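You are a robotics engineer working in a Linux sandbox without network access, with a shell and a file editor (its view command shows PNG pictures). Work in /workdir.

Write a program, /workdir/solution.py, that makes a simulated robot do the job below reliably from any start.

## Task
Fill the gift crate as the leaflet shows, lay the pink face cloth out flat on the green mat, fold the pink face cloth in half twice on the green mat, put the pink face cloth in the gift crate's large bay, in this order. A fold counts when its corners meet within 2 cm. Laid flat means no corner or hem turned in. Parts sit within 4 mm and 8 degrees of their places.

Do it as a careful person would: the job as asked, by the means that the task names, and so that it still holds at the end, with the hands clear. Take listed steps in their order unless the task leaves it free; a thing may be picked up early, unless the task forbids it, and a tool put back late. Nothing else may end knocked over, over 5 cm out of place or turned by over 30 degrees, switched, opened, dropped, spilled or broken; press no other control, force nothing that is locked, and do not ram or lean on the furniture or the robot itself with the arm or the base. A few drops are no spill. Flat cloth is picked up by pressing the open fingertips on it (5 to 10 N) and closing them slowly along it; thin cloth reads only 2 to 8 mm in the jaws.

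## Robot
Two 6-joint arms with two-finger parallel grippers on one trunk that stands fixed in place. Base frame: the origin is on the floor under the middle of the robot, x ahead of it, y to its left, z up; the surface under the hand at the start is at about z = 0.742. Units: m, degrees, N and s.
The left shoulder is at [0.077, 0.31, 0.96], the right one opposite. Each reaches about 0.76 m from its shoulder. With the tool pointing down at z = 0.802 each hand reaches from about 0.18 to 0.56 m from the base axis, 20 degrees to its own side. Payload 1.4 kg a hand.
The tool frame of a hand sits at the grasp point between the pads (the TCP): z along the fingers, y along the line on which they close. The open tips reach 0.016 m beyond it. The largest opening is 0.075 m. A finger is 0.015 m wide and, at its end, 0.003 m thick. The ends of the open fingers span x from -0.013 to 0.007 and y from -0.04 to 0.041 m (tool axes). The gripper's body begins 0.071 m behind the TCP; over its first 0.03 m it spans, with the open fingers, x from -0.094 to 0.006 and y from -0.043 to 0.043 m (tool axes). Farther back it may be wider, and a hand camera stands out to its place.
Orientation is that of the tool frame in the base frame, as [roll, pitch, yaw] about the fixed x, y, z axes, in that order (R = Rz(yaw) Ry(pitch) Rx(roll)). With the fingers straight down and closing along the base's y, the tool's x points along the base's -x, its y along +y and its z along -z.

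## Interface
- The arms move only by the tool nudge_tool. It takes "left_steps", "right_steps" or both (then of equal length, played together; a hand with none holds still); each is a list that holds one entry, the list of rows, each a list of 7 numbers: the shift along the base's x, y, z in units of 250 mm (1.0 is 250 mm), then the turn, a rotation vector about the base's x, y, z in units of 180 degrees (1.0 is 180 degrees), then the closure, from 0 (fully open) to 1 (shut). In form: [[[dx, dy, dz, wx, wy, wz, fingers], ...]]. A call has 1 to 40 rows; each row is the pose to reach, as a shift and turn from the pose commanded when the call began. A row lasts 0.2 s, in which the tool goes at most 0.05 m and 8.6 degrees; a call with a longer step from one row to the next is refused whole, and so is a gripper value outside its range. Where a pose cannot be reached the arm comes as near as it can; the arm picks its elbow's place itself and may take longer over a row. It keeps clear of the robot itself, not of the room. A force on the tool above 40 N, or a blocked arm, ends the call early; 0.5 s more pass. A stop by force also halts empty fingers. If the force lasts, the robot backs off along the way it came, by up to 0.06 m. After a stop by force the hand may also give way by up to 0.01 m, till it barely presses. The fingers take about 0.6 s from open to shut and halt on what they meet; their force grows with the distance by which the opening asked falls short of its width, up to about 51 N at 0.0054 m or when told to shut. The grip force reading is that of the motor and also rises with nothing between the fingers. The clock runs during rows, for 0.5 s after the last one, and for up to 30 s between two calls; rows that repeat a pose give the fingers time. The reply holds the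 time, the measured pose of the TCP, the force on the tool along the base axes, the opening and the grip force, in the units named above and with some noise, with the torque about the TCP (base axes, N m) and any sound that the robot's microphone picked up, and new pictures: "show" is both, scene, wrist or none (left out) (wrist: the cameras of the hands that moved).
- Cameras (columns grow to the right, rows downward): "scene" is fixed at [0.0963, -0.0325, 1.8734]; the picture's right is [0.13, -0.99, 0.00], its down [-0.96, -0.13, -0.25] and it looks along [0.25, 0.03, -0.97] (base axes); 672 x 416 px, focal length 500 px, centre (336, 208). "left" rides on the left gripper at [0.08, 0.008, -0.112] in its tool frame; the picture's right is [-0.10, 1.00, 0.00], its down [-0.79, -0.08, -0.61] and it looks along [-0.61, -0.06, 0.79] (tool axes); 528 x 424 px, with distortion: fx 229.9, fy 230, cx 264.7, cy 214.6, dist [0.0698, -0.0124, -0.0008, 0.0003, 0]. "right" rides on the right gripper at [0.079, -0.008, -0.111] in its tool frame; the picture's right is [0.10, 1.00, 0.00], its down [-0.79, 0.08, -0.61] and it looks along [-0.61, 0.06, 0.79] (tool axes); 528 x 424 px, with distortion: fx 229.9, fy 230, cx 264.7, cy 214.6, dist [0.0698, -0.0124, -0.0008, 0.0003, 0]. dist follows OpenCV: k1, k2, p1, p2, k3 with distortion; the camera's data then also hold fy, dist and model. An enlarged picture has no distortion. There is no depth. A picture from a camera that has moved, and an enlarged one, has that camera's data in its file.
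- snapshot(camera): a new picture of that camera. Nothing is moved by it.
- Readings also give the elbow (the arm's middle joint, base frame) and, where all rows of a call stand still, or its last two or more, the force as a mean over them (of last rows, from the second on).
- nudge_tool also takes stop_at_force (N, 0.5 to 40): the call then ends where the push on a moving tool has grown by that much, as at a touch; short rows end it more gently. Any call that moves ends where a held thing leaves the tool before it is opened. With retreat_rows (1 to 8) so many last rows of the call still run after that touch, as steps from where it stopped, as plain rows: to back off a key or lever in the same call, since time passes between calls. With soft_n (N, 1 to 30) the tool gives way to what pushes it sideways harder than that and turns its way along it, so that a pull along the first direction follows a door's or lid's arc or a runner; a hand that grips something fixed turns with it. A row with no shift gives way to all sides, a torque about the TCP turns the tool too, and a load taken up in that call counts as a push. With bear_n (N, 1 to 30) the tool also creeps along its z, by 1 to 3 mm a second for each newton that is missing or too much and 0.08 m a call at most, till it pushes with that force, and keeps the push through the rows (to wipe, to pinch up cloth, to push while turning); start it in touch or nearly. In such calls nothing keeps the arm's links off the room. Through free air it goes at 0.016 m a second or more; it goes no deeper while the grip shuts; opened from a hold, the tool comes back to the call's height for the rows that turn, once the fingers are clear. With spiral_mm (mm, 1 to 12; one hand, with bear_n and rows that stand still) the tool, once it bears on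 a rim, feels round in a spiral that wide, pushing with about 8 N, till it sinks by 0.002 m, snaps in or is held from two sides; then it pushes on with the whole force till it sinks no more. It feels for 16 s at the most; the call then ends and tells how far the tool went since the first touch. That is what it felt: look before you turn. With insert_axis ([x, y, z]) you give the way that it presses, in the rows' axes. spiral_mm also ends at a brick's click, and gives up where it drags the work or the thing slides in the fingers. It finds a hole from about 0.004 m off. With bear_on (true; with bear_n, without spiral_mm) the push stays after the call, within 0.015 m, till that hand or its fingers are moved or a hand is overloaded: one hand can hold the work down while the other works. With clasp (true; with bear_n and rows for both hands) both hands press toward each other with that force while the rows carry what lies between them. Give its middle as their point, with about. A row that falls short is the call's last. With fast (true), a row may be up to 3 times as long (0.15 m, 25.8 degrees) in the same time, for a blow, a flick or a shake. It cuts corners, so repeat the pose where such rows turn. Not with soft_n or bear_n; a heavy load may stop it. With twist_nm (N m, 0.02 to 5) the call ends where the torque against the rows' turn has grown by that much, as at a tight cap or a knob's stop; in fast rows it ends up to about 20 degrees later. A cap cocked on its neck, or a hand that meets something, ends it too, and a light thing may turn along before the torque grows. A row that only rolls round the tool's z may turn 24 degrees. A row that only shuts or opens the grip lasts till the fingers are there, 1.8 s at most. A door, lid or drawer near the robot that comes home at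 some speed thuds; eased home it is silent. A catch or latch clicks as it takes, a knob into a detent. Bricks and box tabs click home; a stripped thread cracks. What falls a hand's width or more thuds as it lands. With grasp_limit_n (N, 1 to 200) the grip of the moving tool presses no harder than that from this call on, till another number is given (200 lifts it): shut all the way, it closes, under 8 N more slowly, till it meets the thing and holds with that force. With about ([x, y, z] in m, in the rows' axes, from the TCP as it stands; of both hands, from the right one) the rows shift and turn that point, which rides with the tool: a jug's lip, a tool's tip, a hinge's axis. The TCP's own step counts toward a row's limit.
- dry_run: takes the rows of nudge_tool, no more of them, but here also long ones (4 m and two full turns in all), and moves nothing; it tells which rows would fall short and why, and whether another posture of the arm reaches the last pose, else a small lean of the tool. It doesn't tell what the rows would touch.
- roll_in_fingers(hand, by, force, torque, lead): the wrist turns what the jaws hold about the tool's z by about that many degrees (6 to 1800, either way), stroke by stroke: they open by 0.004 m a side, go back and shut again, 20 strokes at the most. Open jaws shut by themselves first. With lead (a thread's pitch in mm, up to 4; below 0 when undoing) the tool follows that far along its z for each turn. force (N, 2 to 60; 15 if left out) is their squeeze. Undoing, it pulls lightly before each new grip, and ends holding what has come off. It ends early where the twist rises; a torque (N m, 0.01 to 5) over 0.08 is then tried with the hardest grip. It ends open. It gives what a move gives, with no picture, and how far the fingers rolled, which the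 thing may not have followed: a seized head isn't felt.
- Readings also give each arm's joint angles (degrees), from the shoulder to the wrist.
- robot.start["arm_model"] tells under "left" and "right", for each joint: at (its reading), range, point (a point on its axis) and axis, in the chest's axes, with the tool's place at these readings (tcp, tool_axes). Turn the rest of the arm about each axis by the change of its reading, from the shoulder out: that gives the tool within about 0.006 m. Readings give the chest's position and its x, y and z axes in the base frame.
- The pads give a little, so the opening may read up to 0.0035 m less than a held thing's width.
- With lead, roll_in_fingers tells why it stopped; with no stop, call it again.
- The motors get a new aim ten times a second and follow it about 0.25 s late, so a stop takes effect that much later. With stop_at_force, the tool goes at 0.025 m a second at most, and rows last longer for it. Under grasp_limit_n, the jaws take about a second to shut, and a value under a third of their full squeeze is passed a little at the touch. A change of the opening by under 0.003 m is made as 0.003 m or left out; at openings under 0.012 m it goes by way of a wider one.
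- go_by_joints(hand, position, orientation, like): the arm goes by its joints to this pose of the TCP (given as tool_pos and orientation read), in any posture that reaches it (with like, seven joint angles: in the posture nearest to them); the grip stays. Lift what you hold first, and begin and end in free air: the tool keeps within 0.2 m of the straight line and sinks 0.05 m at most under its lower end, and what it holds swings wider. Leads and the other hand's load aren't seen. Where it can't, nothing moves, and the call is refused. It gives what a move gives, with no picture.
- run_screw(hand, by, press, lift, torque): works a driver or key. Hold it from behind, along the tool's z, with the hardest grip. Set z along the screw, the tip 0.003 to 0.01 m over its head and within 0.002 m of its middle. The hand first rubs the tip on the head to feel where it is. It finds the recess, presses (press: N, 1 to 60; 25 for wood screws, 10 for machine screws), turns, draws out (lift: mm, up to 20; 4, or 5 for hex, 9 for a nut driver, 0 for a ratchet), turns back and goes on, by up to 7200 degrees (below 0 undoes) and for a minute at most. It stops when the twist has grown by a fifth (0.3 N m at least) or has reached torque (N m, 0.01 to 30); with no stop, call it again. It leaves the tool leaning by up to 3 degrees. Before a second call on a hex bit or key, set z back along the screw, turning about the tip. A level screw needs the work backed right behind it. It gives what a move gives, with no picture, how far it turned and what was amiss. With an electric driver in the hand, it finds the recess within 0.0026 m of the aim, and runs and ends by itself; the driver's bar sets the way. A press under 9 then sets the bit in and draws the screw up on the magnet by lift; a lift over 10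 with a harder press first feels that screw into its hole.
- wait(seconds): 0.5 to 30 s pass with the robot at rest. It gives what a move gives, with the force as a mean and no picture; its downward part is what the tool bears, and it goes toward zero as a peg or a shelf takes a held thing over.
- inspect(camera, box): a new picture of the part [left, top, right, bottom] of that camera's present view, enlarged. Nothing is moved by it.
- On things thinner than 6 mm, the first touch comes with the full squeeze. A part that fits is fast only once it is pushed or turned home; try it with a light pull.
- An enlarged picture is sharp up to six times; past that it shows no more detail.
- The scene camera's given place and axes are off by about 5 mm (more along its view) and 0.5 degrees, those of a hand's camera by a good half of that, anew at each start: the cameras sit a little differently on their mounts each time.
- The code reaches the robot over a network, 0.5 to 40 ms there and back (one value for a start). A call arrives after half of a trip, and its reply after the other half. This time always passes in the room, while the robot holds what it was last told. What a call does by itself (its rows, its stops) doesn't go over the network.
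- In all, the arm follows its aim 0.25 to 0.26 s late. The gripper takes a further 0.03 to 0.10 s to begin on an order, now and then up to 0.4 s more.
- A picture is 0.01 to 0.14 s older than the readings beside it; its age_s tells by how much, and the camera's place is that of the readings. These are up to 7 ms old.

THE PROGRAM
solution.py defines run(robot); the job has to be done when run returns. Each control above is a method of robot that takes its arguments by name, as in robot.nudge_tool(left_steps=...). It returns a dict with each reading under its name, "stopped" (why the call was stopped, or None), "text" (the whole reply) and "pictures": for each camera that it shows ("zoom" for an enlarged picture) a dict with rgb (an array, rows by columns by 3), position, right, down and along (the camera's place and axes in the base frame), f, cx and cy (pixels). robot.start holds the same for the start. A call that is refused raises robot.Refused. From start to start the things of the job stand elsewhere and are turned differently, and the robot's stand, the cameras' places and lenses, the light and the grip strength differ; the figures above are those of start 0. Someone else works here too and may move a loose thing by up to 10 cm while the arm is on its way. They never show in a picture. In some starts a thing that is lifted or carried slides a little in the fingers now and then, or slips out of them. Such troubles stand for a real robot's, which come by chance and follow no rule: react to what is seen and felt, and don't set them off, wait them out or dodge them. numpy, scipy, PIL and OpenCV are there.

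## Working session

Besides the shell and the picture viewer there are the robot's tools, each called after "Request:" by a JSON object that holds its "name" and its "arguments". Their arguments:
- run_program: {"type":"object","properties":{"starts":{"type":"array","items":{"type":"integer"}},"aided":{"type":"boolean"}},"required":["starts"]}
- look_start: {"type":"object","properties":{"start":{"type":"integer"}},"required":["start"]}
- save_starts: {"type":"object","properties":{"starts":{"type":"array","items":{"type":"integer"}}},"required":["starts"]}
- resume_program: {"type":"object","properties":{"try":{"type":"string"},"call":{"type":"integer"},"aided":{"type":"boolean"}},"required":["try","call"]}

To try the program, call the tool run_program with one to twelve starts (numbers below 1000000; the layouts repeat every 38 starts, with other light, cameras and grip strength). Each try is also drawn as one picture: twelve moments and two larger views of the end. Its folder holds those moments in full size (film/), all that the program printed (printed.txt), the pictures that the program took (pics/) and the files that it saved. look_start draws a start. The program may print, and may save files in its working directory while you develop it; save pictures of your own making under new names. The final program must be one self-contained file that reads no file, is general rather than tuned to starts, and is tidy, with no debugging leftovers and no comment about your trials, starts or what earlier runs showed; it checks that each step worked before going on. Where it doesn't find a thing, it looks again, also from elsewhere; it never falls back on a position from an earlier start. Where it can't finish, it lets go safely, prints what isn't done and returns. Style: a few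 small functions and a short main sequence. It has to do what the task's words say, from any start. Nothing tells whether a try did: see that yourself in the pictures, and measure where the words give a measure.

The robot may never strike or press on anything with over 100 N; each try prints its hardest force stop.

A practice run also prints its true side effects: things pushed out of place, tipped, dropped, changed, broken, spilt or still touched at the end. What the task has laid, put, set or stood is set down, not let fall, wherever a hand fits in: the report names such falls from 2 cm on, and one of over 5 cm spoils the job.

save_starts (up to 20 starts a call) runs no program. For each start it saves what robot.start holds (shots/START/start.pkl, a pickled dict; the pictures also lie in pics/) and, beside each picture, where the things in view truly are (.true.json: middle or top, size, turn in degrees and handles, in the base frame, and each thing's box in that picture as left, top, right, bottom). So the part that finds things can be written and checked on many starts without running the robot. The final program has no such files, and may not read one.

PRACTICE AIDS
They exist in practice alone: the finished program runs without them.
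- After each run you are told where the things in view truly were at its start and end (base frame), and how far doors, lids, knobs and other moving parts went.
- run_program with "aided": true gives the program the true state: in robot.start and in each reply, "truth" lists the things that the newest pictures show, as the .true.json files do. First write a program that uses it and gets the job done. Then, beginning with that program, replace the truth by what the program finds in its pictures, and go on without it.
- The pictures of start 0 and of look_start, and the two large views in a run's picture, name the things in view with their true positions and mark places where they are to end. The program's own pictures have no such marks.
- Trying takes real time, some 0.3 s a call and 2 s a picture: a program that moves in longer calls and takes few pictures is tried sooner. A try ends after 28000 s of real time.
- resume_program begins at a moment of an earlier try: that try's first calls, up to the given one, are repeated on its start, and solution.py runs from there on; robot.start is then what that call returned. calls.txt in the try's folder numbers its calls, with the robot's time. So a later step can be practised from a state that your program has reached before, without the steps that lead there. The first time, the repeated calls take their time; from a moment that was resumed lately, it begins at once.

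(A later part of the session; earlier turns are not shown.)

```bash
cd /workdir && cat src/h_cloth.py && cat src/j_main.py
```

```text
# ---------------------------------------------------------------- seeing the cloth

CLOTH, LAYER, STEP = 0.26, 0.005, 0.002  # its side, its thickness, and the grid on which it is mapped


def cloth_evidence(rig, view, points, z):
    """1 where a view shows cloth at points of a level plane, -1 where it shows mat, table or crate, else 0."""
    tints, seen = from_above(view, points, z)
    no_arm = view.hidden.any()
    beside = np.maximum(is_table(tints) * no_arm, is_wood(tints)) * (rig.off_mat(points) > -0.01)
    return seen * (is_pink(tints) - np.maximum(is_green(tints), beside))


@dataclass
class Corner:
    """A corner that lies bare on the mat, the way from it into the cloth, and how clearly it shows."""
    place: np.ndarray
    inward: np.ndarray
    score: float


class Cloth:
    """The cloth's outline as several views show it, and how surely each place is cloth."""

    def __init__(self, rig, views, layers, around):
        self.points, self.heights = grid(around, 0.34, STEP), (MAT_Z + 0.002, MAT_Z + LAYER * layers)
        sights = np.array([cloth_evidence(rig, view, self.points, z) for view in views for z in self.heights])
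        self.evidence = np.float32(sights.sum(0) / np.maximum(abs(sights).sum(0), 3))
        mask = cv2.morphologyEx(np.uint8((sights.min(0) > -0.3) & (self.evidence > 0.3)), cv2.MORPH_OPEN, disc(1))
        found = max(cv2.findContours(mask, cv2.RETR_EXTERNAL, cv2.CHAIN_APPROX_NONE)[0], key=cv2.contourArea,
                    default=np.zeros((1, 1, 2), np.int32))
        self.mask = cv2.drawContours(0 * mask, [found], 0, 1, -1)
        self.outline = self.points[found[:, 0, 1], found[:, 0, 0]]
        self.area, self.middle = self.mask.sum() * STEP ** 2, self.points[self.mask > 0].mean(0)

    def bare_corners(self):
        """The places that look most like a right-angled corner lying flat."""
        around, directions, scores = grid(np.zeros(2), 0.04, STEP), np.arange(0, 360, 7.5), []
        weight = (length(around) > 0.002) * (length(around) < 0.04) / (length(around) + 0.004)
        for direction in directions:
            off = wrap(bearing(np.moveaxis(around, -1, 0)) - direction)
            sectors = [(1, -38, 0), (1, 0, 38), (-1, -100, -54), (-1, 54, 100)]
            kernels = [sign * weight * (off >= low) * (off <= high) for sign, low, high in sectors] + [-weight * (abs(off) > 100)]
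            fits = [cv2.filter2D(self.evidence, -1, np.float32(kernel / abs(kernel.sum()))) for kernel in kernels]
            scores.append((2 * np.mean(fits, 0) + np.min(fits, 0)) / 3)
        best, direction = np.max(scores, 0) * cv2.dilate(self.mask, disc(2)), directions[np.argmax(scores, 0)]
        peaks = (best == ndimage.maximum_filter(best, 15)) & (best > 0.3)
        corners = [Corner(*found) for found in zip(self.points[peaks], heading(direction[peaks]).T, best[peaks])]
        return sorted(corners, key=lambda corner: -corner.score)[:8]

    def frame(self, yaw):
        """The outline's own corners, taken as a rectangle turned about so: near right, far right, far left, near left."""
        turned = cv2.minAreaRect(np.float32(self.outline))[2]
        diagonals = rectangle((2, 2), yaw=yaw + wrap(turned - yaw, 90))
        reach = self.outline @ diagonals.T
        return np.array([self.outline[column > column.max() - 0.0015].mean(0) for column in reach.T]) + diagonals * STEP / 2

    def is_flat(self):
        """Whether it lies open, with no corner or hem turned in."""
        corners = self.frame(0)
        sides = length(corners - np.roll(corners, 1, 0))
        return sides.min() > CLOTH - 0.008 and length(corners[:2] - corners[2:]).min() > 1.414 * CLOTH - 0.008 and (
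            self.area > 0.94 * CLOTH ** 2)

    def has_moved(self, rig, views):
        """Whether these views show the mat where the cloth was."""
        inner = self.points[cv2.erode(self.mask, disc(4)) > 0]
        sights = [np.max([cloth_evidence(rig, view, inner, z) for z in self.heights], 0) for view in views]
        return any((sight < -0.5).sum() * STEP ** 2 > 3e-4 for sight in sights)


def see_cloth(rig, layers, expected):
    """Look at the cloth with all the cameras: within these corners, and again where it reaches beyond them."""
    for _ in range(3):
        views, middle = [], expected.mean(0)
        frame = at(expected + 0.025 * np.sign(expected - middle), MAT_Z)
        for arm in sorted(rig.arms, key=lambda arm: length(arm.position[:2] - middle)):
            rig.park(rig.other(arm))
            views += [rig.look(arm.name) for _ in tour(rig, arm, frame, 2, apart=55)]
        rig.park(arm)
        views.append(rig.look("scene", at(rectangle((0.5, 0.5), middle), MAT_Z)))
        cloth = Cloth(rig, views, layers, middle)
        note_cloth(rig, cloth, views)
        if cloth.area < 0.15 * CLOTH ** 2:
            expected = rig.mat_corners()
        elif (abs(cloth.outline - middle) < abs(expected - middle).max(0) + 0.045).all():
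            return cloth
        else:
            expected = cloth.frame(0)
    raise Trouble("the cloth was not found")


def corner_patch(view, place, outward, z):
    """A fine level grid round a corner, whose rows and columns run out over its two edges, and what a view shows there."""
    points = grid(np.array([-0.015, -0.015]), 0.045, 0.0005) @ spin(outward - 45)[:2, :2].T + place
    return points, *from_above(view, points, z)


def outer_corner(view, place, outward, z, within):
    """The corner of the box round all the cloth that reaches within this distance of its farthest tip."""
    points, tints, seen = corner_patch(view, place, outward, z)
    pink = np.uint8(seen & (cv2.GaussianBlur(np.float32(is_pink(tints)), (0, 0), 1) > 0.5))
    cells = np.argwhere(cv2.morphologyEx(pink, cv2.MORPH_OPEN, disc(2)))
    if not len(cells):
        return points[0, 0]
    return points[tuple(cells[cells.sum(1) >= cells.sum(1).max() - 2000 * within].max(0))]


def top_corner(view, place, outward, z):
    """The corner of the uppermost sheet: where the first sharp edges meet, as one goes outward from its middle."""
    points, tints, _ = corner_patch(view, place, outward, z)
    shade, scores = np.float32(tints[..., 2] + 0.7 * tints[..., 0]), []
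    for image in (shade, shade.T):
        slope = abs(cv2.Sobel(cv2.GaussianBlur(image, (0, 0), 1.2, sigmaY=3), -1, 1, 0))
        sharp = cv2.morphologyEx(slope, cv2.MORPH_TOPHAT, np.ones((1, 13))) * (slope == cv2.dilate(slope, np.ones((1, 7))))
        edges = np.float32(ramp(sharp / (np.median(slope[:50, :50]) + 1e-6), 3.5, 7))
        first = cv2.GaussianBlur(np.diff(np.maximum.accumulate(edges, 1), prepend=np.float32(0)), (0, 0), 3, sigmaY=0.1)
        scores.append(0.05 + cv2.filter2D(first, -1, np.linspace(0, 1, 40)[:, None], anchor=(0, 39)))
    return points[np.unravel_index((scores[0] * scores[1].T).argmax(), shade.shape)]


@dataclass
class Stack:
    """Corners that lie on one another: the lowest and the uppermost, the way out from them, and how far they are apart."""
    corners: np.ndarray
    outward: float
    spread: float = 0.0

    @property
    def middle(self):
        return self.corners[:, :2].mean(0)

    def slide(self, view):
        """How far this view shows them to have slid."""
        axes, z = spin(self.outward - 45)[:2, :2], self.corners[0, 2]
        expected = axes @ (view.on_plane(view.project(self.corners), z)[:, :2] @ axes).max(0)
        slid = outer_corner(view, expected, self.outward, z, 0.012) - expected
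        return slid * (length(slid) < 0.035)


def see_stack(rig, place, outward, layers):
    """Measure the corners near a place: from straight above, and aslant from outside, which shows the lowest."""
    views = look_along(rig, block((0.11, 0.11), MAT_Z, 0.77, place - 0.015 * heading(outward)), [outward + 180])[1]
    low = MAT_Z + (0.003 if rig.off_mat(place) < 0 else 0.006)
    high = low + 0.0065 * layers
    found = np.array([outer_corner(views[-1], place, outward, low, 0.0015), top_corner(views[0], place, outward, high),
                      outer_corner(views[0], place, outward, (low + high) / 2, 0.012) - 0.002 * heading(outward)])
    stack = Stack(at(found[:2], np.array([low, high])), outward, length(found[:layers, None] - found[:layers]).max())
    note_stack(rig, stack, found, layers, place, views)
    return stack


# ---------------------------------------------------------------- the job

CLOTH_STEPS = (spread, fold_toward_robot, fold_to_the_right, put_in_bay, shake_out)
LAYERS = (1, 1, 2, 4, 4)  # of the cloth, after so many steps
WITHIN = {2: 0.02, 3: 0.0165, 4: 0.0175}  # how far apart its corners may be seen then
STOWED, SPOILED = 4, -1


def steps_done(bench, cloth, hoped, leeway):
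    """How many steps the cloth shows as done, where so many are hoped for."""
    rig, crate = bench.rig, bench.crate
    if hoped == SPOILED:
        return SPOILED
    if hoped < 2:
        return int(cloth.is_flat() and length(cloth.middle - folding_place(rig)) < 0.035)
    in_bay = (abs((at(cloth.outline, RIM_Z) - crate.position) @ crate.axes[:, :2] - BAY) < BAY_SIZE / 2 + 0.004).all()
    done = hoped if in_bay else min(hoped, 3)
    if not in_bay and rig.off_mat(cloth.outline).max() > 0.005:
        return SPOILED
    return done if fold_error(rig, cloth, LAYERS[done]) < WITHIN[done] + leeway else SPOILED


def fold_and_stow(bench):
    """Spread the cloth, fold it twice and lay it in the bay. It is looked at after each step, and begun anew if need be."""
    rig, expected = bench.rig, rectangle((0.25, 0.3), bench.rig.mat)
    done = misses = spreads = restarts = 0
    while restarts < 6 and misses < 10 and spreads < 20:
        cloth = see_cloth(rig, LAYERS[done], expected)
        hoped, done = done, steps_done(bench, cloth, done, min(0.0015 * restarts, 0.005))
        restarts += done == SPOILED != hoped
        note_stage(bench, cloth, done)
        if done == STOWED:
            return
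        if done == 0 and spreads % 4 == 3 and cloth.area < 0.85 * CLOTH ** 2:
            done = SPOILED
        if done == 3:
            check_crate(bench)
        expected = CLOTH_STEPS[done](bench, cloth, misses)
        if expected is None:
            misses, expected = misses + 1, cloth.frame(0)
        else:
            misses, spreads, done = 0, spreads + 1 if done < 1 else 0, done + 1
    raise Trouble("the cloth does not lie as it should")


def set_things_down(rig):
    """Lower what a hand still holds till it rests, and let it go."""
    for arm in rig.arms:
        if arm.opening == 0:
            lower(rig, arm, tips_of(rig, arm)[2] - MAT_Z - 0.005)
            rig.fingers(arm, OPEN, rows=4)
            rig.shift(arm, 0.08 * UP)


def run(robot):
    rig = Rig(robot)
    bench = Bench(rig)
    steps = [("finding the mat and the crate", find_things), ("filling the crate", fill_crate),
             ("folding the cloth and laying it in the bay", fold_and_stow), ("checking the crate", check_crate)]
    for number, (_, step) in enumerate(steps):
        try:
            step(bench)
        except (Trouble, robot.Refused) as trouble:
            print(f"Not done: {'; '.join(name for name, _ in steps[number:])} ({trouble}).")
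            set_things_down(rig)
            break
    for arm in rig.arms:
        rig.park(arm)
```

```bash
cd /workdir && cat dev/x9.py && cat dev/full.py && cat dev/dbg.py && cat dev/c4.py
```

```text
def find_state(robot,files):
    f=files[min(files,key=lambda t:abs(t-robot.start['clock']))]; log('FROM',f); return load(robot,'/workdir/runs/'+f)
def peek(rig,tag,quiet=False):
    v=rig.picture('right',[134,10,394,270]); rig.nobs=getattr(rig,'nobs',0)+1
    cv2.imwrite(f'w{rig.nobs:02d}_{tag}.jpg',cv2.resize(v.rgb[:,:,::-1].astype(np.uint8),(300,300),interpolation=cv2.INTER_AREA))
    t=rig.robot.T.get('pink face cloth'); c=true_c(rig); d=length(c[:,None,:2]-c[None,:,:2])
    log(f" PEEK {tag:6s} c1{mi(c[1]-[0,0,MAT_Z])} 2{mi(c[2]-c[1])} 3{mi(c[3]-c[1])} 0{mi(c[0]-c[1])} top {t['top_z']} MAX {d.max()*1000:.0f} roll {np.degrees(np.arcsin(rig.pose(rig.right)[1][2,1])):.0f} gap {rig.right.gap*1000:.1f}")
    return c
def carry(bench,cloth,corner,outward,to,hang,aside=-0.02,depth=0.05,low=0.759,scoop=30,end=-0.015):
    rig,arm,crate=bench.rig,bench.rig.right,bench.crate; ahead=-crate.axes[:2,1]
    yaw,last_yaw=bearing(outward)+90,bearing(ahead)+90
    edge=corner+(0.065+aside)*heading(yaw); shift=0 if to=='bay' else 0.27
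    spot=lambda y,z:crate.place(at(BAY+[aside-0.03*(to!='bay'),y+shift],z))
    log(f'CARRY {to} hang {hang} aside {aside} depth {depth} low {low} scoop {scoop}')
    if not pinch(rig,Still(cloth),{arm:edge_pinch(bench,arm,edge,outward,depth,depth+0.01,yaw,5,scoop)},depth+0.01,4,(0.0095,0.02)):
        log(' MISS'); return False
    peek(rig,'pinch'); start=tips_of(rig,arm)
    if to=='here': pass
    else:
        if hang is None:
            draw(bench,{arm:[(start+at(0.01*outward,0.02),yaw,5,0,dip(outward,scoop-10)),(spot(0.15,0.795),last_yaw,5,0,dip(ahead,scoop-25))]})
        else:
            draw(bench,{arm:[(start+0.04*UP,yaw,5,0,dip(outward,(2*scoop+hang)/3)),(start+at(-0.03*outward,0.125),yaw,5,0,dip(outward,hang)),(at(spot(0.15,0)[:2],0.9),last_yaw,5,0,dip(ahead,hang))]})
        peek(rig,'hang'); h=scoop-25 if hang is None else hang
        down=[(0.15,0.85,h)]*(hang is not None)+[(0.09,0.8,max(h,scoop-25)),(0.05,0.785,max(h,scoop-10)),(end+0.025,low+0.008,scoop),(end,low,scoop)]
        down=[(spot(y,z),last_yaw,5,0,dip(ahead,r)) for y,z,r in down]
        draw(bench,{arm:down[:-2]}); peek(rig,'half')
        draw(bench,{arm:down[-2:]}); peek(rig,'laid')
    rig.play({arm:finger_rows(arm,ahead,depth+0.005,10,roll_of(rig.pose(arm)[1]))}); peek(rig,'open')
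    rig.through({arm:[(arm.position+at(np.zeros(2),rise),arm.turn,arm.opening) for rise in (0.006,0.08)]},0.08)
    return True
def trials(bench,cloth,plan):
    rig=bench.rig; corners=cloth.frame(rig.mat_yaw); outward=unit(corners[:2].mean(0)-corners[2:].mean(0)); c=peek(rig,'first')
    for to,hang,kw in plan:
        corner=np.array([c[:,0].mean(),c[:,1].mean()-0.003])
        if carry(bench,cloth,corner,outward,to,hang,**kw) and to!='here': outward=-bench.crate.axes[:2,1]
        c=peek(rig,'end')
        if length(c[:,None,:2]-c[None,:,:2]).max()>0.03: return
STATES={271:'042_start5/st158.pkl',283:'042_start3/st157.pkl'}
_run=run; CAP=1600
@guarded
def run(robot):
    spy=Spy(robot); _note=spy.note
    def note(r):
        _note(r)
        if spy.clock>CAP: raise TimeoutError('clock')
    spy.note=note
    _run(spy); print('clock',round(spy.clock))

# ---- DEV helpers
import pickle, os
np.set_printoptions(precision=4, suppress=True, linewidth=200)
KEEP_VIEWS=False
def log(*a):
    with open('log.txt','a') as f: print(*a, file=f)
def mm(v): return (np.asarray(v)*1000).round(1).tolist()
def truth(r,name):
    for t in r.get('truth',[]):
        if t['name']==name: return t
class Spy:
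    def __init__(s,robot): s.r=robot; s.start=robot.start; s.Refused=robot.Refused; s.n=0; s.last=robot.start; s.T={}; s.note(robot.start); s.clock=0
    def odd(s,k,r):
        t=[l for l in r.get('text','').split('\n') if any(w in l for w in ('short','reach','clear','limit','sound','thud','left the'))]
        if t: log('  TEXT',s.n,k,' | '.join(t)[:400])
    def note(s,r):
        for t in r.get('truth',[]): s.T[t['name']]=t
    def __getattr__(s,k):
        def f(**kw):
            s.n+=1; r=getattr(s.r,k)(**kw); s.last=r; s.note(r); s.odd(k,r); s.clock=r.get('clock',s.clock); return r
        return f
class _P(pickle.Pickler):
    def persistent_id(s,o):
        if isinstance(o,type) and globals().get(o.__name__) is o and o.__module__==Rig.__module__: return o.__name__
        if isinstance(o,type(log)) and globals().get(o.__name__) is o: return o.__name__
        if isinstance(o,Spy): return 'None'
class _U(pickle.Unpickler):
    def persistent_load(s,k): return globals().get(k)
def dump(o,path):
    with open(path,'wb') as f: _P(f).dump(o)
def undump(path):
    with open(path,'rb') as f: return _U(f).load()
def save_state(rig,name,*extra):
    dump((rig,extra),f'{name}.pkl'); log('STATE',name,'call',rig.robot.n)
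def shot(rig,tag,top=0.85):
    P=np.concatenate([at(rig.mat_corners(),z) for z in (MAT_Z,top)])
    v=rig.picture('scene',rig.box('scene',P)); rig.nshot=getattr(rig,'nshot',0)+1
    cv2.imwrite(f's{rig.nshot:02d}_{tag}.png',v.rgb[:,:,::-1].astype(np.uint8)); t=rig.robot.T.get('pink face cloth')
    if t: log('  film',tag,t['lies_open'],t['top_z'],offs(t))
    return t
def brief(rig,tag,arms=None):
    log(tag,(rig.robot.last.get('stopped') or '')[:70] if 'touch' not in tag else '',*[f"{a.name[0]} {mi(rig.pose(a)[0]+TIP*rig.pose(a)[1][:,2])} f{mi(a.force/1000)} gap{a.gap*1000:.1f}" for a in arms or rig.arms])
def note(rig,text,view=None,part=None):
    r=rig.robot; out=f'{r.n:3d} {r.clock:5.0f} {text}'
    t=part and isinstance(r,Spy) and r.T.get(part.name)
    if t and part.position is not None and view is not None:
        off=rig.mat-np.array(r.T['green mat']['top'][:2]); out+=f" err {mm(part.position+part.axes[:,2]*part.size[2]/2-np.array(t['centre'])-np.r_[off,0])} tilt {t['tilt']}"
    if part is not None and hasattr(part,'fit'): out+=f' fit {part.fit.seen.mean():.1f}/{part.fit.share:.2f}'
    log(out)
    if view is not None and getattr(rig,'last_saved',None)!=r.n:
        rig.last_saved=r.n; im=np.ascontiguousarray(view.rgb[:,:,::-1]).astype(np.uint8)
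        if part is not None and part.position is not None:
            for p in view.project(part.outline(view)[::2,0]):
                if abs(p).max()<5000: cv2.circle(im,tuple(np.rint(p*16).astype(int)),10,(0,255,0),-1,cv2.LINE_AA,4)
        cv2.imwrite(f'v{r.n:03d}_{text.split()[0].strip("?")}.jpg',im)
        if KEEP_VIEWS: dump((replace(view,rgb=view.rgb.astype(np.uint8)),part and replace(part),rig.mat,dict(r.T),[(rig.pose(a),a.gap) for a in rig.arms]),f'v{r.n:03d}.pkl')
def film(rig,tag):
    shot(rig,tag,0.95)
def note_cloth(rig,cl,views):
    r=rig.robot; t=r.T.get('pink face cloth'); q=cl.frame(rig.mat_yaw)
    out=f'{r.n:3d} {r.clock:5.0f} CLOTH {cl.area/CLOTH**2:.3f} {'FLAT' if cl.is_flat() else ''} {mi(length(q-np.roll(q,-1,0)))} {mi(length(q[:2]-q[2:]))} mid {mi(cl.middle-rig.mat)}'
    im=cv2.resize(cv2.cvtColor(np.uint8((cl.evidence+1)*60),cv2.COLOR_GRAY2BGR),None,fx=2,fy=2); px=lambda p:(np.asarray(p)-cl.points[0,0])/STEP*2+0.5
    P=cv2.resize(np.float32(cl.points),None,fx=2,fy=2); acc=[(v.sample(v.rgb,v.project(at(P,0.747))),v.shows(v.project(at(P,0.747)))) for v in views[:-1]]
    im=np.ascontiguousarray((sum(a*s[...,None] for a,s in acc)/np.maximum(sum(s*1. for a,s in acc),1)[...,None])[:,:,::-1].astype(np.uint8))
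    for p in px(cl.outline)[::2]: cv2.circle(im,tuple(np.rint(p).astype(int)),0,(255,255,0))
    for p in px(q): cv2.circle(im,tuple(np.rint(p).astype(int)),3,(0,255,0),1)
    if t:
        c=np.array(t['own_corners'])[:,:2]+true_off(rig); d=length(c[:,None]-c[None]); out+=f" | open {t['lies_open']} top {t['top_z']} {offs(t)}"
        for p in px(c): cv2.circle(im,tuple(np.rint(p).astype(int)),2,(0,0,255),-1)
    m=px(cl.middle).astype(int).clip(190,490); cv2.imwrite(f'c{r.n:03d}.png',np.ascontiguousarray(im[m[1]-190:m[1]+190,m[0]-190:m[0]+190].transpose(1,0,2)[::-1,::-1])); log(out)
    dump((rig.mat,[replace(v,rgb=v.rgb.astype(np.uint8)) for v in views],dict(r.T)),f'c{r.n:03d}.pkl')
def true_off(rig):
    if not hasattr(rig,'off'): rig.off=rig.mat-(np.array([t for t in rig.robot.start['truth'] if t['name']=='green mat'][0]['top'][:2]) if any(t['name']=='green mat' for t in rig.robot.start.get('truth',[])) else np.array(rig.robot.T['green mat']['top'][:2]))
    return rig.off

def mi(v): return str(np.rint(np.asarray(v)*1000).astype(int).tolist()).replace(' ','')
def offs(t):
    c=np.array(t['own_corners'])[:,:2]; d=length(c[:,None]-c[None])
    if t['lies_open']>0.7: return 'd '+mi(d[np.triu_indices(4,1)])
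    return f"30{mi(c[3]-c[0])} 21{mi(c[2]-c[1])} 01{mi(c[0]-c[1])} 32{mi(c[3]-c[2])} c1{mi(c[1])}"+(f' MAX {d.max()*1000:.0f}' if d.max()<0.1 else '')
def tune(name,*values):
    v=values[int.from_bytes(os.urandom(2),'big')%len(values)]; log('TUNE',name,v); return v
def cloth_only(robot):
    rig=Rig(Spy(robot)); find_mat(rig); rig.look('scene'); bench=Bench(rig)
    bench.crate=Crate(at(rig.on_mat(-0.025,-0.325),RIM_Z),spin(rig.mat_yaw))
    for p in bench.parts: p.position=bench.crate.place(p.place); bench.seated.append(p)
    return rig,bench
def guarded(main):
    def run(robot):
        try: main(robot)
        except Exception as e:
            import traceback; log(traceback.format_exc()); print('EXC',repr(e)[:200],[f'{f.name}:{f.lineno}' for f in traceback.extract_tb(e.__traceback__)[1:]])
    return run
def true_c(rig): return np.array(rig.robot.T['pink face cloth']['own_corners'])+np.r_[true_off(rig),0]
def note_stack(rig,stack,found,layers,place,views):
    out=f'{rig.robot.n:3d} STACK {layers} {stack.outward:.0f} spread {stack.spread*1000:.0f}'
    if 'pink face cloth' in rig.robot.T:
        c=true_c(rig); m=c[np.argsort(length(c[:,:2]-place))[:layers]]; m=m[np.argsort(m[:,2])]
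        if layers==4: m=np.array([m[0],m[1],*sorted(m[2:],key=lambda p:p[1])])
        out+=f' true {length(m[:,None,:2]-m[:,:2]).max()*1000:.0f} bot {mi(found[0]-m[0,:2])} top {mi(found[1]-m[-1,:2])}'
        dump((place,stack.outward,layers,rig.off_mat(place),[replace(v,rgb=v.rgb.astype(np.uint8)) for v in views],m),f'k{rig.robot.n:03d}.pkl')
    log(out)
def note_slide(rig,arm,stack,slid):
    out=f' slid {arm.name[0]} {mi(slid)}'
    if 'pink face cloth' in rig.robot.T:
        c=true_c(rig); m=c[np.argsort(length(c[:,:2]-stack.middle))[:len(stack.corners)]]; out+=f' true {mi(m[:,:2].mean(0)-stack.middle)}'
    log(out)
def note_plan(bench,part,plan):
    g,s=plan.goal,plan.setting
    note(bench.rig,f'PLAN {part.name} {plan.score*1000:.1f} '+(g and f'{plan.arm.name} yaw {bearing(np.cross(g.turn[:,1],UP)):.0f} lean {np.degrees(np.arcsin(-g.turn[2,0])):.0f} roll {np.degrees(g.turn[2,1]):.0f} gap {g.opening*1000:.0f} to {mi(s.place)} yaw {wrap(s.yaw-90):.0f} tip {s.tip}' or ''))
def note_found(rig,part,place,views,near):
    r=rig.robot; t=r.T.get(part.name); out=f'{r.n:3d} {r.clock:5.0f} FOUND {part.name} spot {mi(place)}'
    if part.position is not None: out+=f' at {mi(part.middle)} tilt {np.degrees(np.arccos(part.axes[2,2])):.0f} to {bearing(part.axes[:,2]):.0f}'
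    if t: out+=f" | true {mi(np.array(t['centre'])+np.r_[true_off(rig),0])} tilt {t['tilt']}"
    log(out); u8=lambda V:[replace(v,rgb=v.rgb.astype(np.uint8)) for v in V]
    dump((replace(part),place,u8(views),u8(near),t,t and true_off(rig)),f'f{r.n:03d}.pkl'); ims=[]
    for v in near:
        im=np.ascontiguousarray(v.rgb[:,:,::-1]).astype(np.uint8)
        if part.position is not None:
            for p in v.project(part.outline(v)[::2,0]):
                if abs(p).max()<5000: cv2.circle(im,tuple(np.rint(p*16).astype(int)),24,(0,255,0),-1,cv2.LINE_AA,4)
        ims.append(cv2.resize(im,(260,260),interpolation=cv2.INTER_AREA))
    if ims: cv2.imwrite(f'f{r.n:03d}.jpg',np.hstack(ims))
def note_stage(bench,cloth,done):
    save_state(bench.rig,f'st{bench.rig.robot.n}',replace_maps(bench),cloth); log('STAGE',done)
def replace_maps(bench):
    import copy; b=copy.copy(bench); b.maps=[]; return b
@guarded
def run(robot):
    rig,bench=cloth_only(robot); expected=rectangle((0.25,0.3),rig.mat); misses=0; stage=0; cycles=0; spreads=0
    for i in range(26):
        layers=(1,1,2,4,4)[stage]
        cloth=see_cloth(rig,layers,expected)
        if stage<2: stage=int(cloth.is_flat() and length(cloth.middle-folding_place(rig))<0.035)
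        elif fold_error(rig,cloth,layers)>0.035: stage=-1
        if stage==0 and spreads>=3 and cloth.area<0.85*CLOTH**2: stage=-1
        save_state(rig,f'st{rig.robot.n}',bench,cloth); log('STAGE',stage)
        if stage==4:
            cycles+=1; stage=-1
            if cycles==2: return
        while True:
            r=(spread,fold_toward_robot,fold_to_the_right,put_in_bay,shake_out)[stage](bench,cloth,misses)
            if r is not None or stage>=0 or misses>8: break
            misses+=1; cloth=see_cloth(rig,layers,cloth.frame(0))
        if r is None: misses+=1; expected=cloth.frame(0); stage=max(stage,0)
        else: misses=0; expected=r; spreads=spreads+1 if stage==0 else 0; stage+=1
```

```bash
cd /workdir && cat src/c_arm.py src/d_rig.py
```

```text
# ---------------------------------------------------------------- arms

JOINTS = [0, 1, 3, 4, 5, 6]  # the third reading belongs to no joint
UPPER_ARM, FOREARM, WRIST, HAND, HAND_OFFSET, ELBOW_STRAIGHT = 0.2638, 0.2522, 0.0743, 0.165, 0.0441, 13.6
CAMERA = np.array([0.08, 0.0, -0.112])
FINGER_EDGE = np.array([[0.0056, 0.0080, -0.012], [0.0056, 0.0055, 0.002], [0.0056, 0.0030, 0.016],
                        [0.0056, 0.0006, 0.016], [-0.0018, -0.0002, 0.016], [-0.022, 0.0007, 0.0]])
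FINGER_BASE = np.array([[0.0056, 0.024, -0.05], [0.0056, 0.027, -0.065], [0.0056, 0.0, -0.065], [-0.08, 0.0, -0.05]])
PALM = np.array(list(itertools.product((-0.094, 0.006), (-0.048, 0.048), (-0.06, -0.15))))


def both_fingers(points, gap):
    one = points + [0, gap / 2, 0]
    return one, one * [1, -1, 1]


def hand_points(position, turn, opening=OPEN):
    """Points on a hand at this pose, and how far the hand reaches round each."""
    corners = np.r_[FINGER_EDGE[[4, 2, 0]], FINGER_BASE[[1, 3]], FINGER_EDGE[5:]]
    finger = np.r_[corners, polyline(corners, 3)[:, 0]]
    points = np.r_[np.linspace(CAMERA, [0.115, 0, -0.16], 3), np.linspace([-0.044, 0, -0.11], [-0.044, 0, -0.24], 3),
                   np.concatenate(both_fingers(finger, opening)), [[0.042, 0, -0.07]],
                   PALM[::2], polyline(PALM[[0, 4, 6, 2]], 4)[:, 0]]
    return position + points @ turn.T, np.r_[[0.022] * 3, [0.04] * 3, np.zeros(len(points) - 6)]


class Arm:
    """Kinematics and the latest readings of one arm."""

    def __init__(self, name, start):
        model, chest = start["arm_model"][name], np.array(start["chest position"])
        self.name, self.side = name, 1 if name == "left" else -1
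        self.zero, self.limits = np.array(model["at"]), np.array(model["range"])
        self.points, self.axes = np.array(model["point"]) + chest, np.array(model["axis"], float)
        self.home = np.array(model["tcp"]) + chest, np.array(model["tool_axes"]).T
        self.base = at(self.points[0], self.points[1, 2])
        self.opening, self.failures = OPEN, []
        self.finger_fits = [(np.zeros(3), np.eye(3) / 0.003 ** 2)]
        self.read(start)
        camera = start["pictures"][name]
        self.mount = (self.turn.T @ (camera["position"] - self.position),
                      self.turn.T @ np.stack([camera["right"], camera["down"], camera["along"]], 1))

    def read(self, reply):
        self.position = np.array(reply[self.name + "_tool_pos"])
        self.turn = Rotation.from_euler("xyz", reply[self.name + "_orientation"], degrees=True).as_matrix()
        self.joints = np.array(reply[self.name + "_joint angles"])
        self.gap = reply[self.name + "_finger_gap"]
        self.force = np.array(reply.get(self.name + "_mean force", reply[self.name + "_ft_force"]))

    @property
    def finger_offset(self):
        """Where the fingers are seen by the hand's camera, against where they should be (tool axes)."""
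        return np.linalg.solve(sum(w for _, w in self.finger_fits), sum(w @ x for x, w in self.finger_fits))

    def forward(self, joints):
        """The tool's position and axes, and a point and the axis of each joint."""
        turn, shift, lines = np.eye(3), np.zeros(3), []
        for i in JOINTS:
            lines.append((turn @ self.points[i] + shift, turn @ self.axes[i]))
            step = rot(self.axes[i] * np.radians(joints[i] - self.zero[i]))
            turn, shift = turn @ step, shift + turn @ (self.points[i] - step @ self.points[i])
        return turn @ self.home[0] + shift, turn @ self.home[1], lines

    def inverse(self, position, turn):
        """Joint angles for a pose; beyond reach the elbow's angle falls below straight."""
        along = turn[:, 2]
        wrist = position - HAND * along - HAND_OFFSET * turn[:, 0] - self.base
        out = unit(at(wrist, 0.0))
        pitch = np.arctan2(along @ out, along[2]) % (2 * np.pi)
        r, h = wrist @ out - 0.02 - WRIST * np.sin(pitch), wrist[2] - WRIST * np.cos(pitch)
        cosine = np.clip((r * r + h * h - UPPER_ARM ** 2 - FOREARM ** 2) / (2 * UPPER_ARM * FOREARM), -1, None)
        bend = np.arccos(min(cosine, 1))
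        shoulder = np.degrees(np.arctan2(r, h) - np.arctan2(FOREARM * np.sin(bend), UPPER_ARM + FOREARM * np.cos(bend)))
        elbow = np.degrees(bend) + ELBOW_STRAIGHT - 60 * max(cosine - 1, 0)
        yaw_axis = np.cos(pitch) * out - np.sin(pitch) * UP
        roll = np.degrees(np.arctan2(np.cross(yaw_axis, turn[:, 0]) @ along, yaw_axis @ turn[:, 0]))
        swing = np.degrees(np.arcsin(np.clip(along @ np.cross(UP, out), -1, 1)))
        return np.array([-self.side * bearing(out), shoulder, 0, elbow, np.degrees(pitch) - shoulder - elbow,
                         90 + self.side * swing, -self.side * roll])

    def slack(self, position, turn):
        """Degrees left to the nearest joint limit or to a stretched elbow; below zero the pose is out of reach."""
        joints = self.inverse(position, turn)
        room = np.minimum(joints - self.limits[:, 0], self.limits[:, 1] - joints)[JOINTS]
        return min(room.min(), (joints[3] - ELBOW_STRAIGHT - 6) / 2)

    def within_reach(self, position, turn):
        """This pose, or where it is too far, the same place of the fingertips with the tool leaning outward."""
        tips, axis = position + TIP * turn[:, 2], np.cross(unit(at(position - self.base, 0.0)), UP)
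        for tilt in np.radians(np.arange(0, 40, 0.5)):
            leaning = rot(tilt * axis) @ turn
            joints = self.inverse(tips - TIP * leaning[:, 2], leaning)
            if joints[3] > ELBOW_STRAIGHT + 7 and joints[4] < self.limits[4, 1] - 1.5:
                return tips - TIP * leaning[:, 2], leaning
        return position, turn

    def outward(self, xy):
        return bearing(np.asarray(xy)[:2] - self.base[:2])

    def distance(self, xy):
        return length(np.asarray(xy)[:2] - self.base[:2])


def twist_columns(lines, pivot):
    return np.array([np.r_[np.cross(axis, pivot - point), axis] for point, axis in lines]).T


@dataclass
class Stance:
    """How the unknown errors move one camera in one posture. Twists are a shift of the pivot and a turn."""
    camera: str
    joints: np.ndarray
    shared: np.ndarray
    own: np.ndarray
    play: np.ndarray

    @staticmethod
    def of(camera, pivot, arm=None, joints=np.zeros(7)):
        slide = np.eye(6)[:, :2] * 0.012
        shared = np.c_[slide, twist_columns([([0.4, 0, MAT_Z], UP)], pivot) * 0.02]
        if arm is None:
            return Stance(camera, joints, shared, np.diag([0.006] * 3 + [0.009] * 3), np.diag([1e-4] * 6))
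        _, turn, lines = arm.forward(joints)
        jacobian = twist_columns(lines, pivot)
        mount = np.kron(np.diag([0.007, 0.03]), turn)
        return Stance(camera, joints, shared, np.c_[mount, jacobian * 0.025, np.eye(6)[:, :3] * 0.003],
                      jacobian * np.radians([0.35, 0.35, 0.45, 0.6, 0.7, 0.9]))

    def covariance(self, other):
        common = self.shared @ other.shared.T
        if self.camera != other.camera:
            return common
        apart = length(self.joints - other.joints)
        alike = 1.5 * np.exp(-0.5 * (apart / 60) ** 2) + 0.25 * np.exp(-apart / 6)
        return common + self.own @ other.own.T + alike * self.play @ other.play.T


class Calibration:
    """Learns from pictures of known things how far the cameras are from where they are read (a Gaussian process)."""

    def __init__(self):
        self.records, self.gram, self.weights = [], np.zeros((0, 0)), np.zeros(0)

    def cross(self, stance):
        blocks = [stance.covariance(old) @ root.T for old, root, _ in self.records]
        return np.concatenate(blocks, 1) if blocks else np.zeros((6, 0))

    def twist(self, stance):
        return self.cross(stance) @ self.weights

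    def doubt(self, stance):
        cross = self.cross(stance)
        known = cross @ np.linalg.solve(self.gram, cross.T)
        return stance.covariance(stance) - known + 0.06 * stance.play @ stance.play.T + 1e-8 * np.eye(6)

    def learn(self, stance, correction, information):
        """Take in a fit that corrected twist(stance), made with doubt(stance) as its prior."""
        values, vectors = np.linalg.eigh(information)
        root = (vectors * np.sqrt(np.maximum(values, 1.0))).T
        measured = root @ self.twist(stance) + root @ correction + np.linalg.solve(
            root.T, np.linalg.solve(self.doubt(stance), correction))
        cross = root @ self.cross(stance)
        own = root @ (stance.covariance(stance) + 0.03 * stance.play @ stance.play.T) @ root.T + np.eye(6)
        self.gram = np.block([[self.gram, cross.T], [cross, own]])
        self.records.append((stance, root, measured))
        self.weights = np.linalg.solve(self.gram, np.concatenate([m for _, _, m in self.records]))


# ---------------------------------------------------------------- moving and looking

SAFE_Z = 0.835  # above everything that stands on the table within reach


@dataclass
class Goal:
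    """A pose of a tool and an opening of its fingers; what is left out stays as it is."""
    position: np.ndarray = None
    turn: np.ndarray = None
    opening: float = None


def lowest(position, turn):
    """Height of the lowest point of a hand."""
    points, radii = hand_points(position, turn)
    return (points[:, 2] - radii).min()


def off_stand(position, turn, opening=OPEN):
    """How far a hand at this read pose keeps from the plate that the arms stand on."""
    points, radii = hand_points(position, turn, opening)
    beyond = np.stack([points[:, 0] - 0.162, abs(points[:, 1]) - 0.45, points[:, 2] - 0.855], 1)
    return (length(np.maximum(beyond, 0)) + np.minimum(beyond.max(1), 0) - radii).min()


def in_steps(paths, shift_limit, turn_limit):
    """Paths of poses and openings, by hand, cut into steps that are no longer than this and keep time."""
    rows = {arm: path[:1] for arm, path in paths.items()}
    for stops in list(zip(*paths.values()))[1:]:
        legs = {arm: (rows[arm][-1], stop[0] - rows[arm][-1][0], rotvec(stop[1] @ rows[arm][-1][1].T), stop[2])
                for arm, stop in zip(paths, stops)}
        count = int(np.ceil(max(max(length(shift) / shift_limit, length(turn) / turn_limit, 1e-3)
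                                for _, shift, turn, _ in legs.values())))
        for arm, ((position, axes, opening), shift, turn, wanted) in legs.items():
            rows[arm] += [(position + t * shift, rot(t * turn) @ axes, opening + t * (wanted - opening))
                          for t in np.arange(1, count + 1) / count]
    return rows


def mat_edge(inside, outside):
    return is_green(inside) * is_table(outside)


def finger_edge(inside, _outside):
    return ramp(length(inside[..., :2] - [-0.03, 0.1]), 0.25, 0.15) * ramp(inside[..., 2], -0.4, -0.7)


class Rig:
    """The robot, moved and seen in true coordinates."""

    def __init__(self, robot):
        self.robot = robot
        self.left, self.right = self.arms = [Arm(name, robot.start) for name in ("left", "right")]
        self.frames = {name: [0, 0, *picture["rgb"].shape[1::-1]] for name, picture in robot.start["pictures"].items()}
        self.whites, self.wide = {}, {}
        self.calibration = Calibration()
        self.mat, self.mat_yaw = None, 0.0

    def other(self, arm):
        return self.right if arm is self.left else self.left

    def nearer(self, place):
        return min(self.arms, key=lambda arm: arm.distance(place))

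    def call(self, control, **arguments):
        reply = getattr(self.robot, control)(**arguments)
        for arm in self.arms:
            arm.read(reply)
        return reply

    def corrected(self, arm, position, turn, joints):
        twist = self.calibration.twist(Stance.of(arm.name, position, arm, joints))
        true_turn = rot(twist[3:]) @ turn
        return position + twist[:3] + true_turn @ arm.finger_offset, true_turn

    def pose(self, arm):
        """The true position and axes of a tool."""
        return self.corrected(arm, arm.position, arm.turn, arm.joints)

    def reading(self, arm, position, turn):
        """The pose that is read when the tool truly has this one."""
        read, read_turn = position, turn
        for _ in range(2):
            true, true_turn = self.corrected(arm, read, read_turn, arm.inverse(read, read_turn))
            read, read_turn = read + position - true, turn @ true_turn.T @ read_turn
        return read, read_turn

    def slack(self, arm, position, turn):
        return arm.slack(*self.reading(arm, position, turn))

    def play(self, rows, **options):
        """Send rows of read poses and openings, by hand. Returns why the motion stopped early, or None."""
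        origins, count = {arm: (arm.position, arm.turn) for arm in rows}, max(map(len, rows.values()))
        for first in range(0, count, 40):
            steps = {}
            for arm, path in rows.items():
                (position, turn), part = origins[arm], (path + path[-1:] * (count - len(path)))[first:first + 40]
                steps[arm.name + "_steps"] = [[[*((p - position) / 0.25).tolist(), *(rotvec(t @ turn.T) / np.pi).tolist(),
                                                float(np.clip(1 - o / OPEN, 0, 1))] for p, t, o in part]]
                origins[arm], arm.opening = part[-1][:2], part[-1][2]
            stopped = self.call("nudge_tool", **steps, **options)["stopped"]
            if stopped:
                return stopped
        return None

    def through(self, paths, speed=0.2, rest=0, **options):
        """Move in straight lines through read poses and openings, all hands in step, at up to speed (m/s)."""
        rows = in_steps({arm: [(arm.position, arm.turn, arm.opening), *path] for arm, path in paths.items()},
                        0.2 * speed, min(0.13, speed))
        rows = in_steps({arm: path[:1] + [(*arm.within_reach(p, t), o) for p, t, o in path[1:]]
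                         for arm, path in rows.items()}, 0.048, 0.145)
        stopped = self.play({arm: path[1:] + path[-1:] * rest for arm, path in rows.items()}, **options)
        if not stopped and any(length(arm.position - path[-1][0]) > 0.025 for arm, path in rows.items()):
            return "the hand did not get there"
        return stopped

    def move(self, goals, speed=0.2, **options):
        """Move in straight lines through each hand's list of goals."""
        paths = {}
        for arm, wanted in goals.items():
            (position, turn), opening, paths[arm] = self.pose(arm), arm.opening, []
            for goal in wanted:
                position = position if goal.position is None else np.asarray(goal.position, float)
                turn = turn if goal.turn is None else goal.turn
                opening = opening if goal.opening is None else goal.opening
                paths[arm].append((*self.reading(arm, position, turn), opening))
        return self.through(paths, speed, **options)

    def go(self, arm, position=None, turn=None, opening=None, speed=0.2, **options):
        return self.move({arm: [Goal(position, turn, opening)]}, speed, **options)

    def shift(self, arm, by, speed=0.1, **options):
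        return self.through({arm: [(arm.position + by, arm.turn, arm.opening)]}, speed, **options)

    def settle(self, goals, within=0.0015, speed=0.1, **options):
        """Go to a pose with each hand, and again while friction leaves one short of it."""
        for _ in range(3):
            stopped = self.move({arm: [goal] for arm, goal in goals.items()}, speed, **options)
            if stopped or all(length(self.pose(arm)[0] - goal.position) < within for arm, goal in goals.items()):
                return stopped
        return None

    def fingers(self, arm, opening, rows=2, **options):
        steps = [(arm.position, arm.turn, arm.opening + (opening - arm.opening) * (i + 1) / rows) for i in range(rows)]
        return self.play({arm: steps + steps[-1:]}, **options)

    def off_leaflets(self, points):
        """How far these points keep from where leaflets may lean behind the mat."""
        return 0.195 + 0.35 * (points[..., 2] - TABLE_Z) - (points[..., :2] - self.mat) @ heading(self.mat_yaw)

    def in_the_clear(self, arm, position, turn, floor):
        """A read pose raised above floor, and the same drawn back from the leaflets."""
        raised = position + UP * max(floor - lowest(position, turn), 0)
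        for _ in range(15):
            raised = raised + UP * 0.01 * (off_stand(raised, turn) < 0.012)
        points, radii = hand_points(raised, turn)
        back = 0 if self.mat is None else max((radii - self.off_leaflets(points)).max(), 0)
        return raised, raised - back * at(heading(arm.outward(position)), 0)

    def travel(self, arm, position, turn, opening=None, floor=SAFE_Z, speed=0.22):
        """Go by the joints, with the hand above floor and clear of the leaflets between the two ends."""
        opening = arm.opening if opening is None else opening
        end = self.reading(arm, np.asarray(position, float), turn)
        out, back = self.in_the_clear(arm, arm.position, arm.turn, floor), self.in_the_clear(arm, *end, floor)
        first, last = arm.inverse(out[1], arm.turn), arm.inverse(back[1], end[1])
        path = [(p, arm.turn, arm.opening) for p in out]
        for t in np.linspace(0, 1, int(abs(last - first).max() / 14) + 2)[1:-1]:
            p, axes, _ = arm.forward(first + t * (last - first))
            path.append((self.in_the_clear(arm, p, axes, floor)[1], axes, opening))
        path += [(p, end[1], opening) for p in (back[1], back[0], end[0])]
        before = [arm.position] + [p for p, _, _ in path]
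        path = [stop for stop, p in zip(path[:-1], before) if length(stop[0] - p) > 0.003] + path[-1:]
        return self.through({arm: path}, speed)

    def park(self, arm):
        """Take a hand out of the other's way."""
        position, turn = arm.base + [0.17, arm.side * 0.24, 0.02], fingers_down(arm.side * 55)
        if length(arm.position - position) > 0.04:
            self.travel(arm, position, turn, OPEN, floor=0.9)

    def picture(self, camera, box):
        """A picture with the camera's pose as it is read."""
        data = self.robot.inspect(camera=camera, box=[int(round(b)) for b in box])["pictures"]["zoom"]
        view = View(data["rgb"].astype(np.float32), np.array(data["position"]),
                    np.stack([data["right"], data["down"], data["along"]], 1), data["f"],
                    np.array([data["cx"], data["cy"]]), hidden=np.zeros(data["rgb"].shape[:2], np.uint8))
        if box == self.frames[camera]:
            self.whites[camera] = table_white(view.rgb, self.whites.get(camera))
            self.wide[camera] = view.f, view.centre
        view.white = self.whites[camera]
        return view

    def look(self, camera, at_points=None):
        """A view by a camera, the whole or enlarged on some points, with its pose refined on the mat's edges."""
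        arm = next((arm for arm in self.arms if arm.name == camera), None)
        if arm is not None:
            self.call("wait", seconds=0.5)
        pivot = arm.position if arm else np.array([0.1, 0.0, 1.8])
        stance = Stance.of(camera, pivot, arm, arm.joints) if arm else Stance.of(camera, pivot)
        view = self.picture(camera, self.frames[camera] if at_points is None else self.box(camera, at_points))
        if arm is not None:
            view = self.without_hand(arm, view)
        if self.mat is not None:
            edges, twist = polyline(at(self.mat_corners(), MAT_Z), 70), self.calibration.twist(stance)
            fit = fit_outline(view.shifted(twist, pivot), lambda x: pixel_pairs(view.shifted(twist + x, pivot), edges),
                              self.calibration.doubt(stance), mat_edge)
            if fit.met.sum() >= 15 and fit.share > 0.25:
                self.calibration.learn(stance, fit.x, fit.information)
        return view.shifted(self.calibration.twist(stance), pivot)

    def box(self, camera, points):
        """The part of a camera's picture in which these points lie."""
        arm = next((arm for arm in self.arms if arm.name == camera), None)
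        if arm is None:
            position, axes = self.scene_pose
        else:
            position, turn = self.pose(arm)
            position = position + turn @ (arm.mount[0] - arm.finger_offset)
            axes = turn @ arm.mount[1]
        pixels = View(None, position, axes, *self.wide[camera]).project(points)
        size = np.array(self.frames[camera][2:])
        half = np.minimum((np.ptp(pixels, axis=0) / 2 + 6).clip(size / 12), size / 2)
        middle = np.clip((pixels.max(0) + pixels.min(0)) / 2, half, size - half)
        return [*(middle - half), *(middle + half)]

    def without_hand(self, arm, view):
        """Mask the hand in its own camera's picture, and measure where the open fingers are."""
        if len(arm.finger_fits) < 5 and arm.gap > OPEN - 0.001:
            one, two = both_fingers(FINGER_EDGE, OPEN)
            edges = np.r_[polyline(one, 7, False), polyline(two[::-1], 7, False)]
            fit = fit_outline(view, lambda x: pixel_pairs(view, placed(edges, arm.position + arm.turn @ x, arm.turn)),
                              np.eye(3) * 0.003 ** 2, finger_edge)
            if fit.met.sum() > 0.6 * len(edges):
                arm.finger_fits.append((fit.x, fit.information))
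        pieces = (*both_fingers(np.r_[FINGER_EDGE, FINGER_BASE], arm.gap), PALM)
        return view.without([arm.position + (piece + arm.finger_offset) @ arm.turn.T for piece in pieces])

    def mat_corners(self):
        return rectangle(MAT_SIZE, self.mat, self.mat_yaw)

    def off_mat(self, points):
        """How far these points lie outside the mat."""
        return (abs((points[..., :2] - self.mat) @ spin(self.mat_yaw)[:2, :2]) - MAT_SIZE / 2).max(-1)

    def on_mat(self, x, y):
        """A place given from the mat's middle along its sides."""
        return self.mat + spin(self.mat_yaw)[:2, :2] @ [x, y]


def grid(centre, half, step):
    """Points of a level square grid: rows go along y and columns along x."""
    ticks = np.arange(-half, half + step / 2, step)
    return np.stack(np.meshgrid(ticks, ticks), -1) + centre[:2]


def from_above(view, points, z):
    """The tints that a view shows at points of a level plane, and whether it shows them."""
    pixels = view.project(at(points, z))
    return view.tint(view.sample(view.rgb, pixels)), view.shows(pixels)


def best_match(evidence, points, size, yaws, border=0.0, is_round=False):
    """Where a rectangle or a disc best covers the evidence on a grid, with none in its border: score, place, yaw."""
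    step, found = points[0, 1, 0] - points[0, 0, 0], []
    around = grid(np.zeros(2), step * np.ceil((length(size) / 2 + border) / step), step)
    for yaw in yaws:
        beyond = length(around) - size[0] / 2 if is_round else (abs(around @ spin(yaw)[:2, :2]) - np.divide(size, 2)).max(-1)
        inside, outside = ramp(beyond, step / 2, -step / 2), (beyond > border / 3) & (beyond < border)
        kernel = np.float32(inside / inside.sum() - outside / max(outside.sum(), 1))
        score = cv2.GaussianBlur(cv2.filter2D(np.float32(evidence), -1, kernel), (0, 0), 0.7)
        found.append((score.max() - 1e-5 * abs(yaw), np.unravel_index(score.argmax(), score.shape), yaw))
    score, cell, yaw = max(found)
    return score, points[cell], yaw


def find_mat(rig):
    """Find the green mat, by the fixed camera and the hands' cameras."""
    points = grid(np.array([0.45, 0.0]), 0.7, 0.005)
    for attempt in range(3):
        evidence = 0
        for camera, trust in (("scene", 1.0), ("left", 0.2), ("right", 0.2)):
            view = rig.look(camera)
            colours, seen = from_above(view, points, MAT_Z)
            evidence += trust * seen * (is_green(colours) - is_table(colours))
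            if camera == "scene":
                rig.scene_pose = view.position, view.axes
        score, place, yaw = best_match(evidence, points, MAT_SIZE, np.arange(-30, 30.1, 1.5))
        if score > (0.45 if attempt == 0 else 0.2):
            rig.mat, rig.mat_yaw = place, yaw
            return
        for arm in rig.arms:
            rig.travel(arm, arm.base + [0.22, arm.side * (0.2 - 0.3 * attempt), 0.03],
                       fingers_down(arm.side * 15 * (1 - 3 * attempt)))
    raise Trouble("the green mat was not found")


def clear_of_room(rig, position, turn):
    """Whether a hand keeps above the things on the table, and off the robot's stand and the leaflets."""
    points, radii = hand_points(position, turn)
    return (lowest(position, turn) > SAFE_Z and off_stand(position, turn) > 0.025 and points[:, 0].min() > 0.1
            and (rig.off_leaflets(points) > radii).all())


def viewpoints(rig, arm, points, distances=(0.26, 0.32, 0.38, 0.44, 0.5, 0.56), along=-UP):
    """Poses from which a hand's camera shows these points past its fingers, best first, each with its yaw."""
    middle, found = points.mean(0), []
    for yaw, lean, distance in itertools.product(arm.outward(middle) + np.arange(-105, 106, 15), (-12, 0, 12, 24, 36), distances):
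        turn = fingers_down(yaw, lean)
        axes = turn @ arm.mount[1]
        sight = axes @ unit(np.array([0, -0.46, 1]))
        eye = middle - distance * sight
        position = eye - turn @ arm.mount[0]
        if arm.slack(position, turn) < 7 or not clear_of_room(rig, position, turn):
            continue
        local = (points - eye) @ axes
        u, v = local[:, :2].T / local[:, 2]
        margin = np.minimum(np.minimum(1.05 - abs(u), v + 0.88), np.clip(0.8 * (abs(u) - 0.35), 0, 0.5) - 0.12 - v)
        over_stand = points[:, 0] + (eye[0] - points[:, 0]) * (0.89 - points[:, 2]) / (eye[2] - points[:, 2]) - 0.17
        missed = np.minimum(np.minimum(margin, 3 * over_stand), 0).mean()
        effort = abs(arm.inverse(position, turn) - arm.joints).max() / 400
        found.append((30 * missed - distance + sight @ along - effort, yaw, position, turn))
    return [pose[1:] for pose in sorted(found, key=lambda pose: -pose[0])]


def tour(rig, arm, points, count, apart=40, **options):
    """Take a hand's camera to places, some degrees apart, from which it sees these points."""
    used = []
    for yaw, position, turn in viewpoints(rig, arm, points, **options):
        if len(used) < count and all(abs(wrap(yaw - old)) >= apart for old in used):
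            used.append(yaw)
            rig.travel(arm, position, turn)
            yield



def look_along(rig, region, ways):
    """Whole and enlarged views of a region by the nearer hand: from straight above, and aslant along these bearings."""
    arm, distances = rig.nearer(region.mean(0)), min(np.ptp(region[:, 0]), 0.14) + np.array([0.11, 0.15, 0.19, 0.25])
    rig.park(rig.other(arm))
    views = [(rig.look(arm.name), rig.look(arm.name, region)) for sight in [-UP] + [unit(at(heading(way), -1)) for way in ways]
             for _ in tour(rig, arm, region, 1, distances=distances, along=3 * sight)]
    return [whole for whole, _ in views], [enlarged for _, enlarged in views]
```

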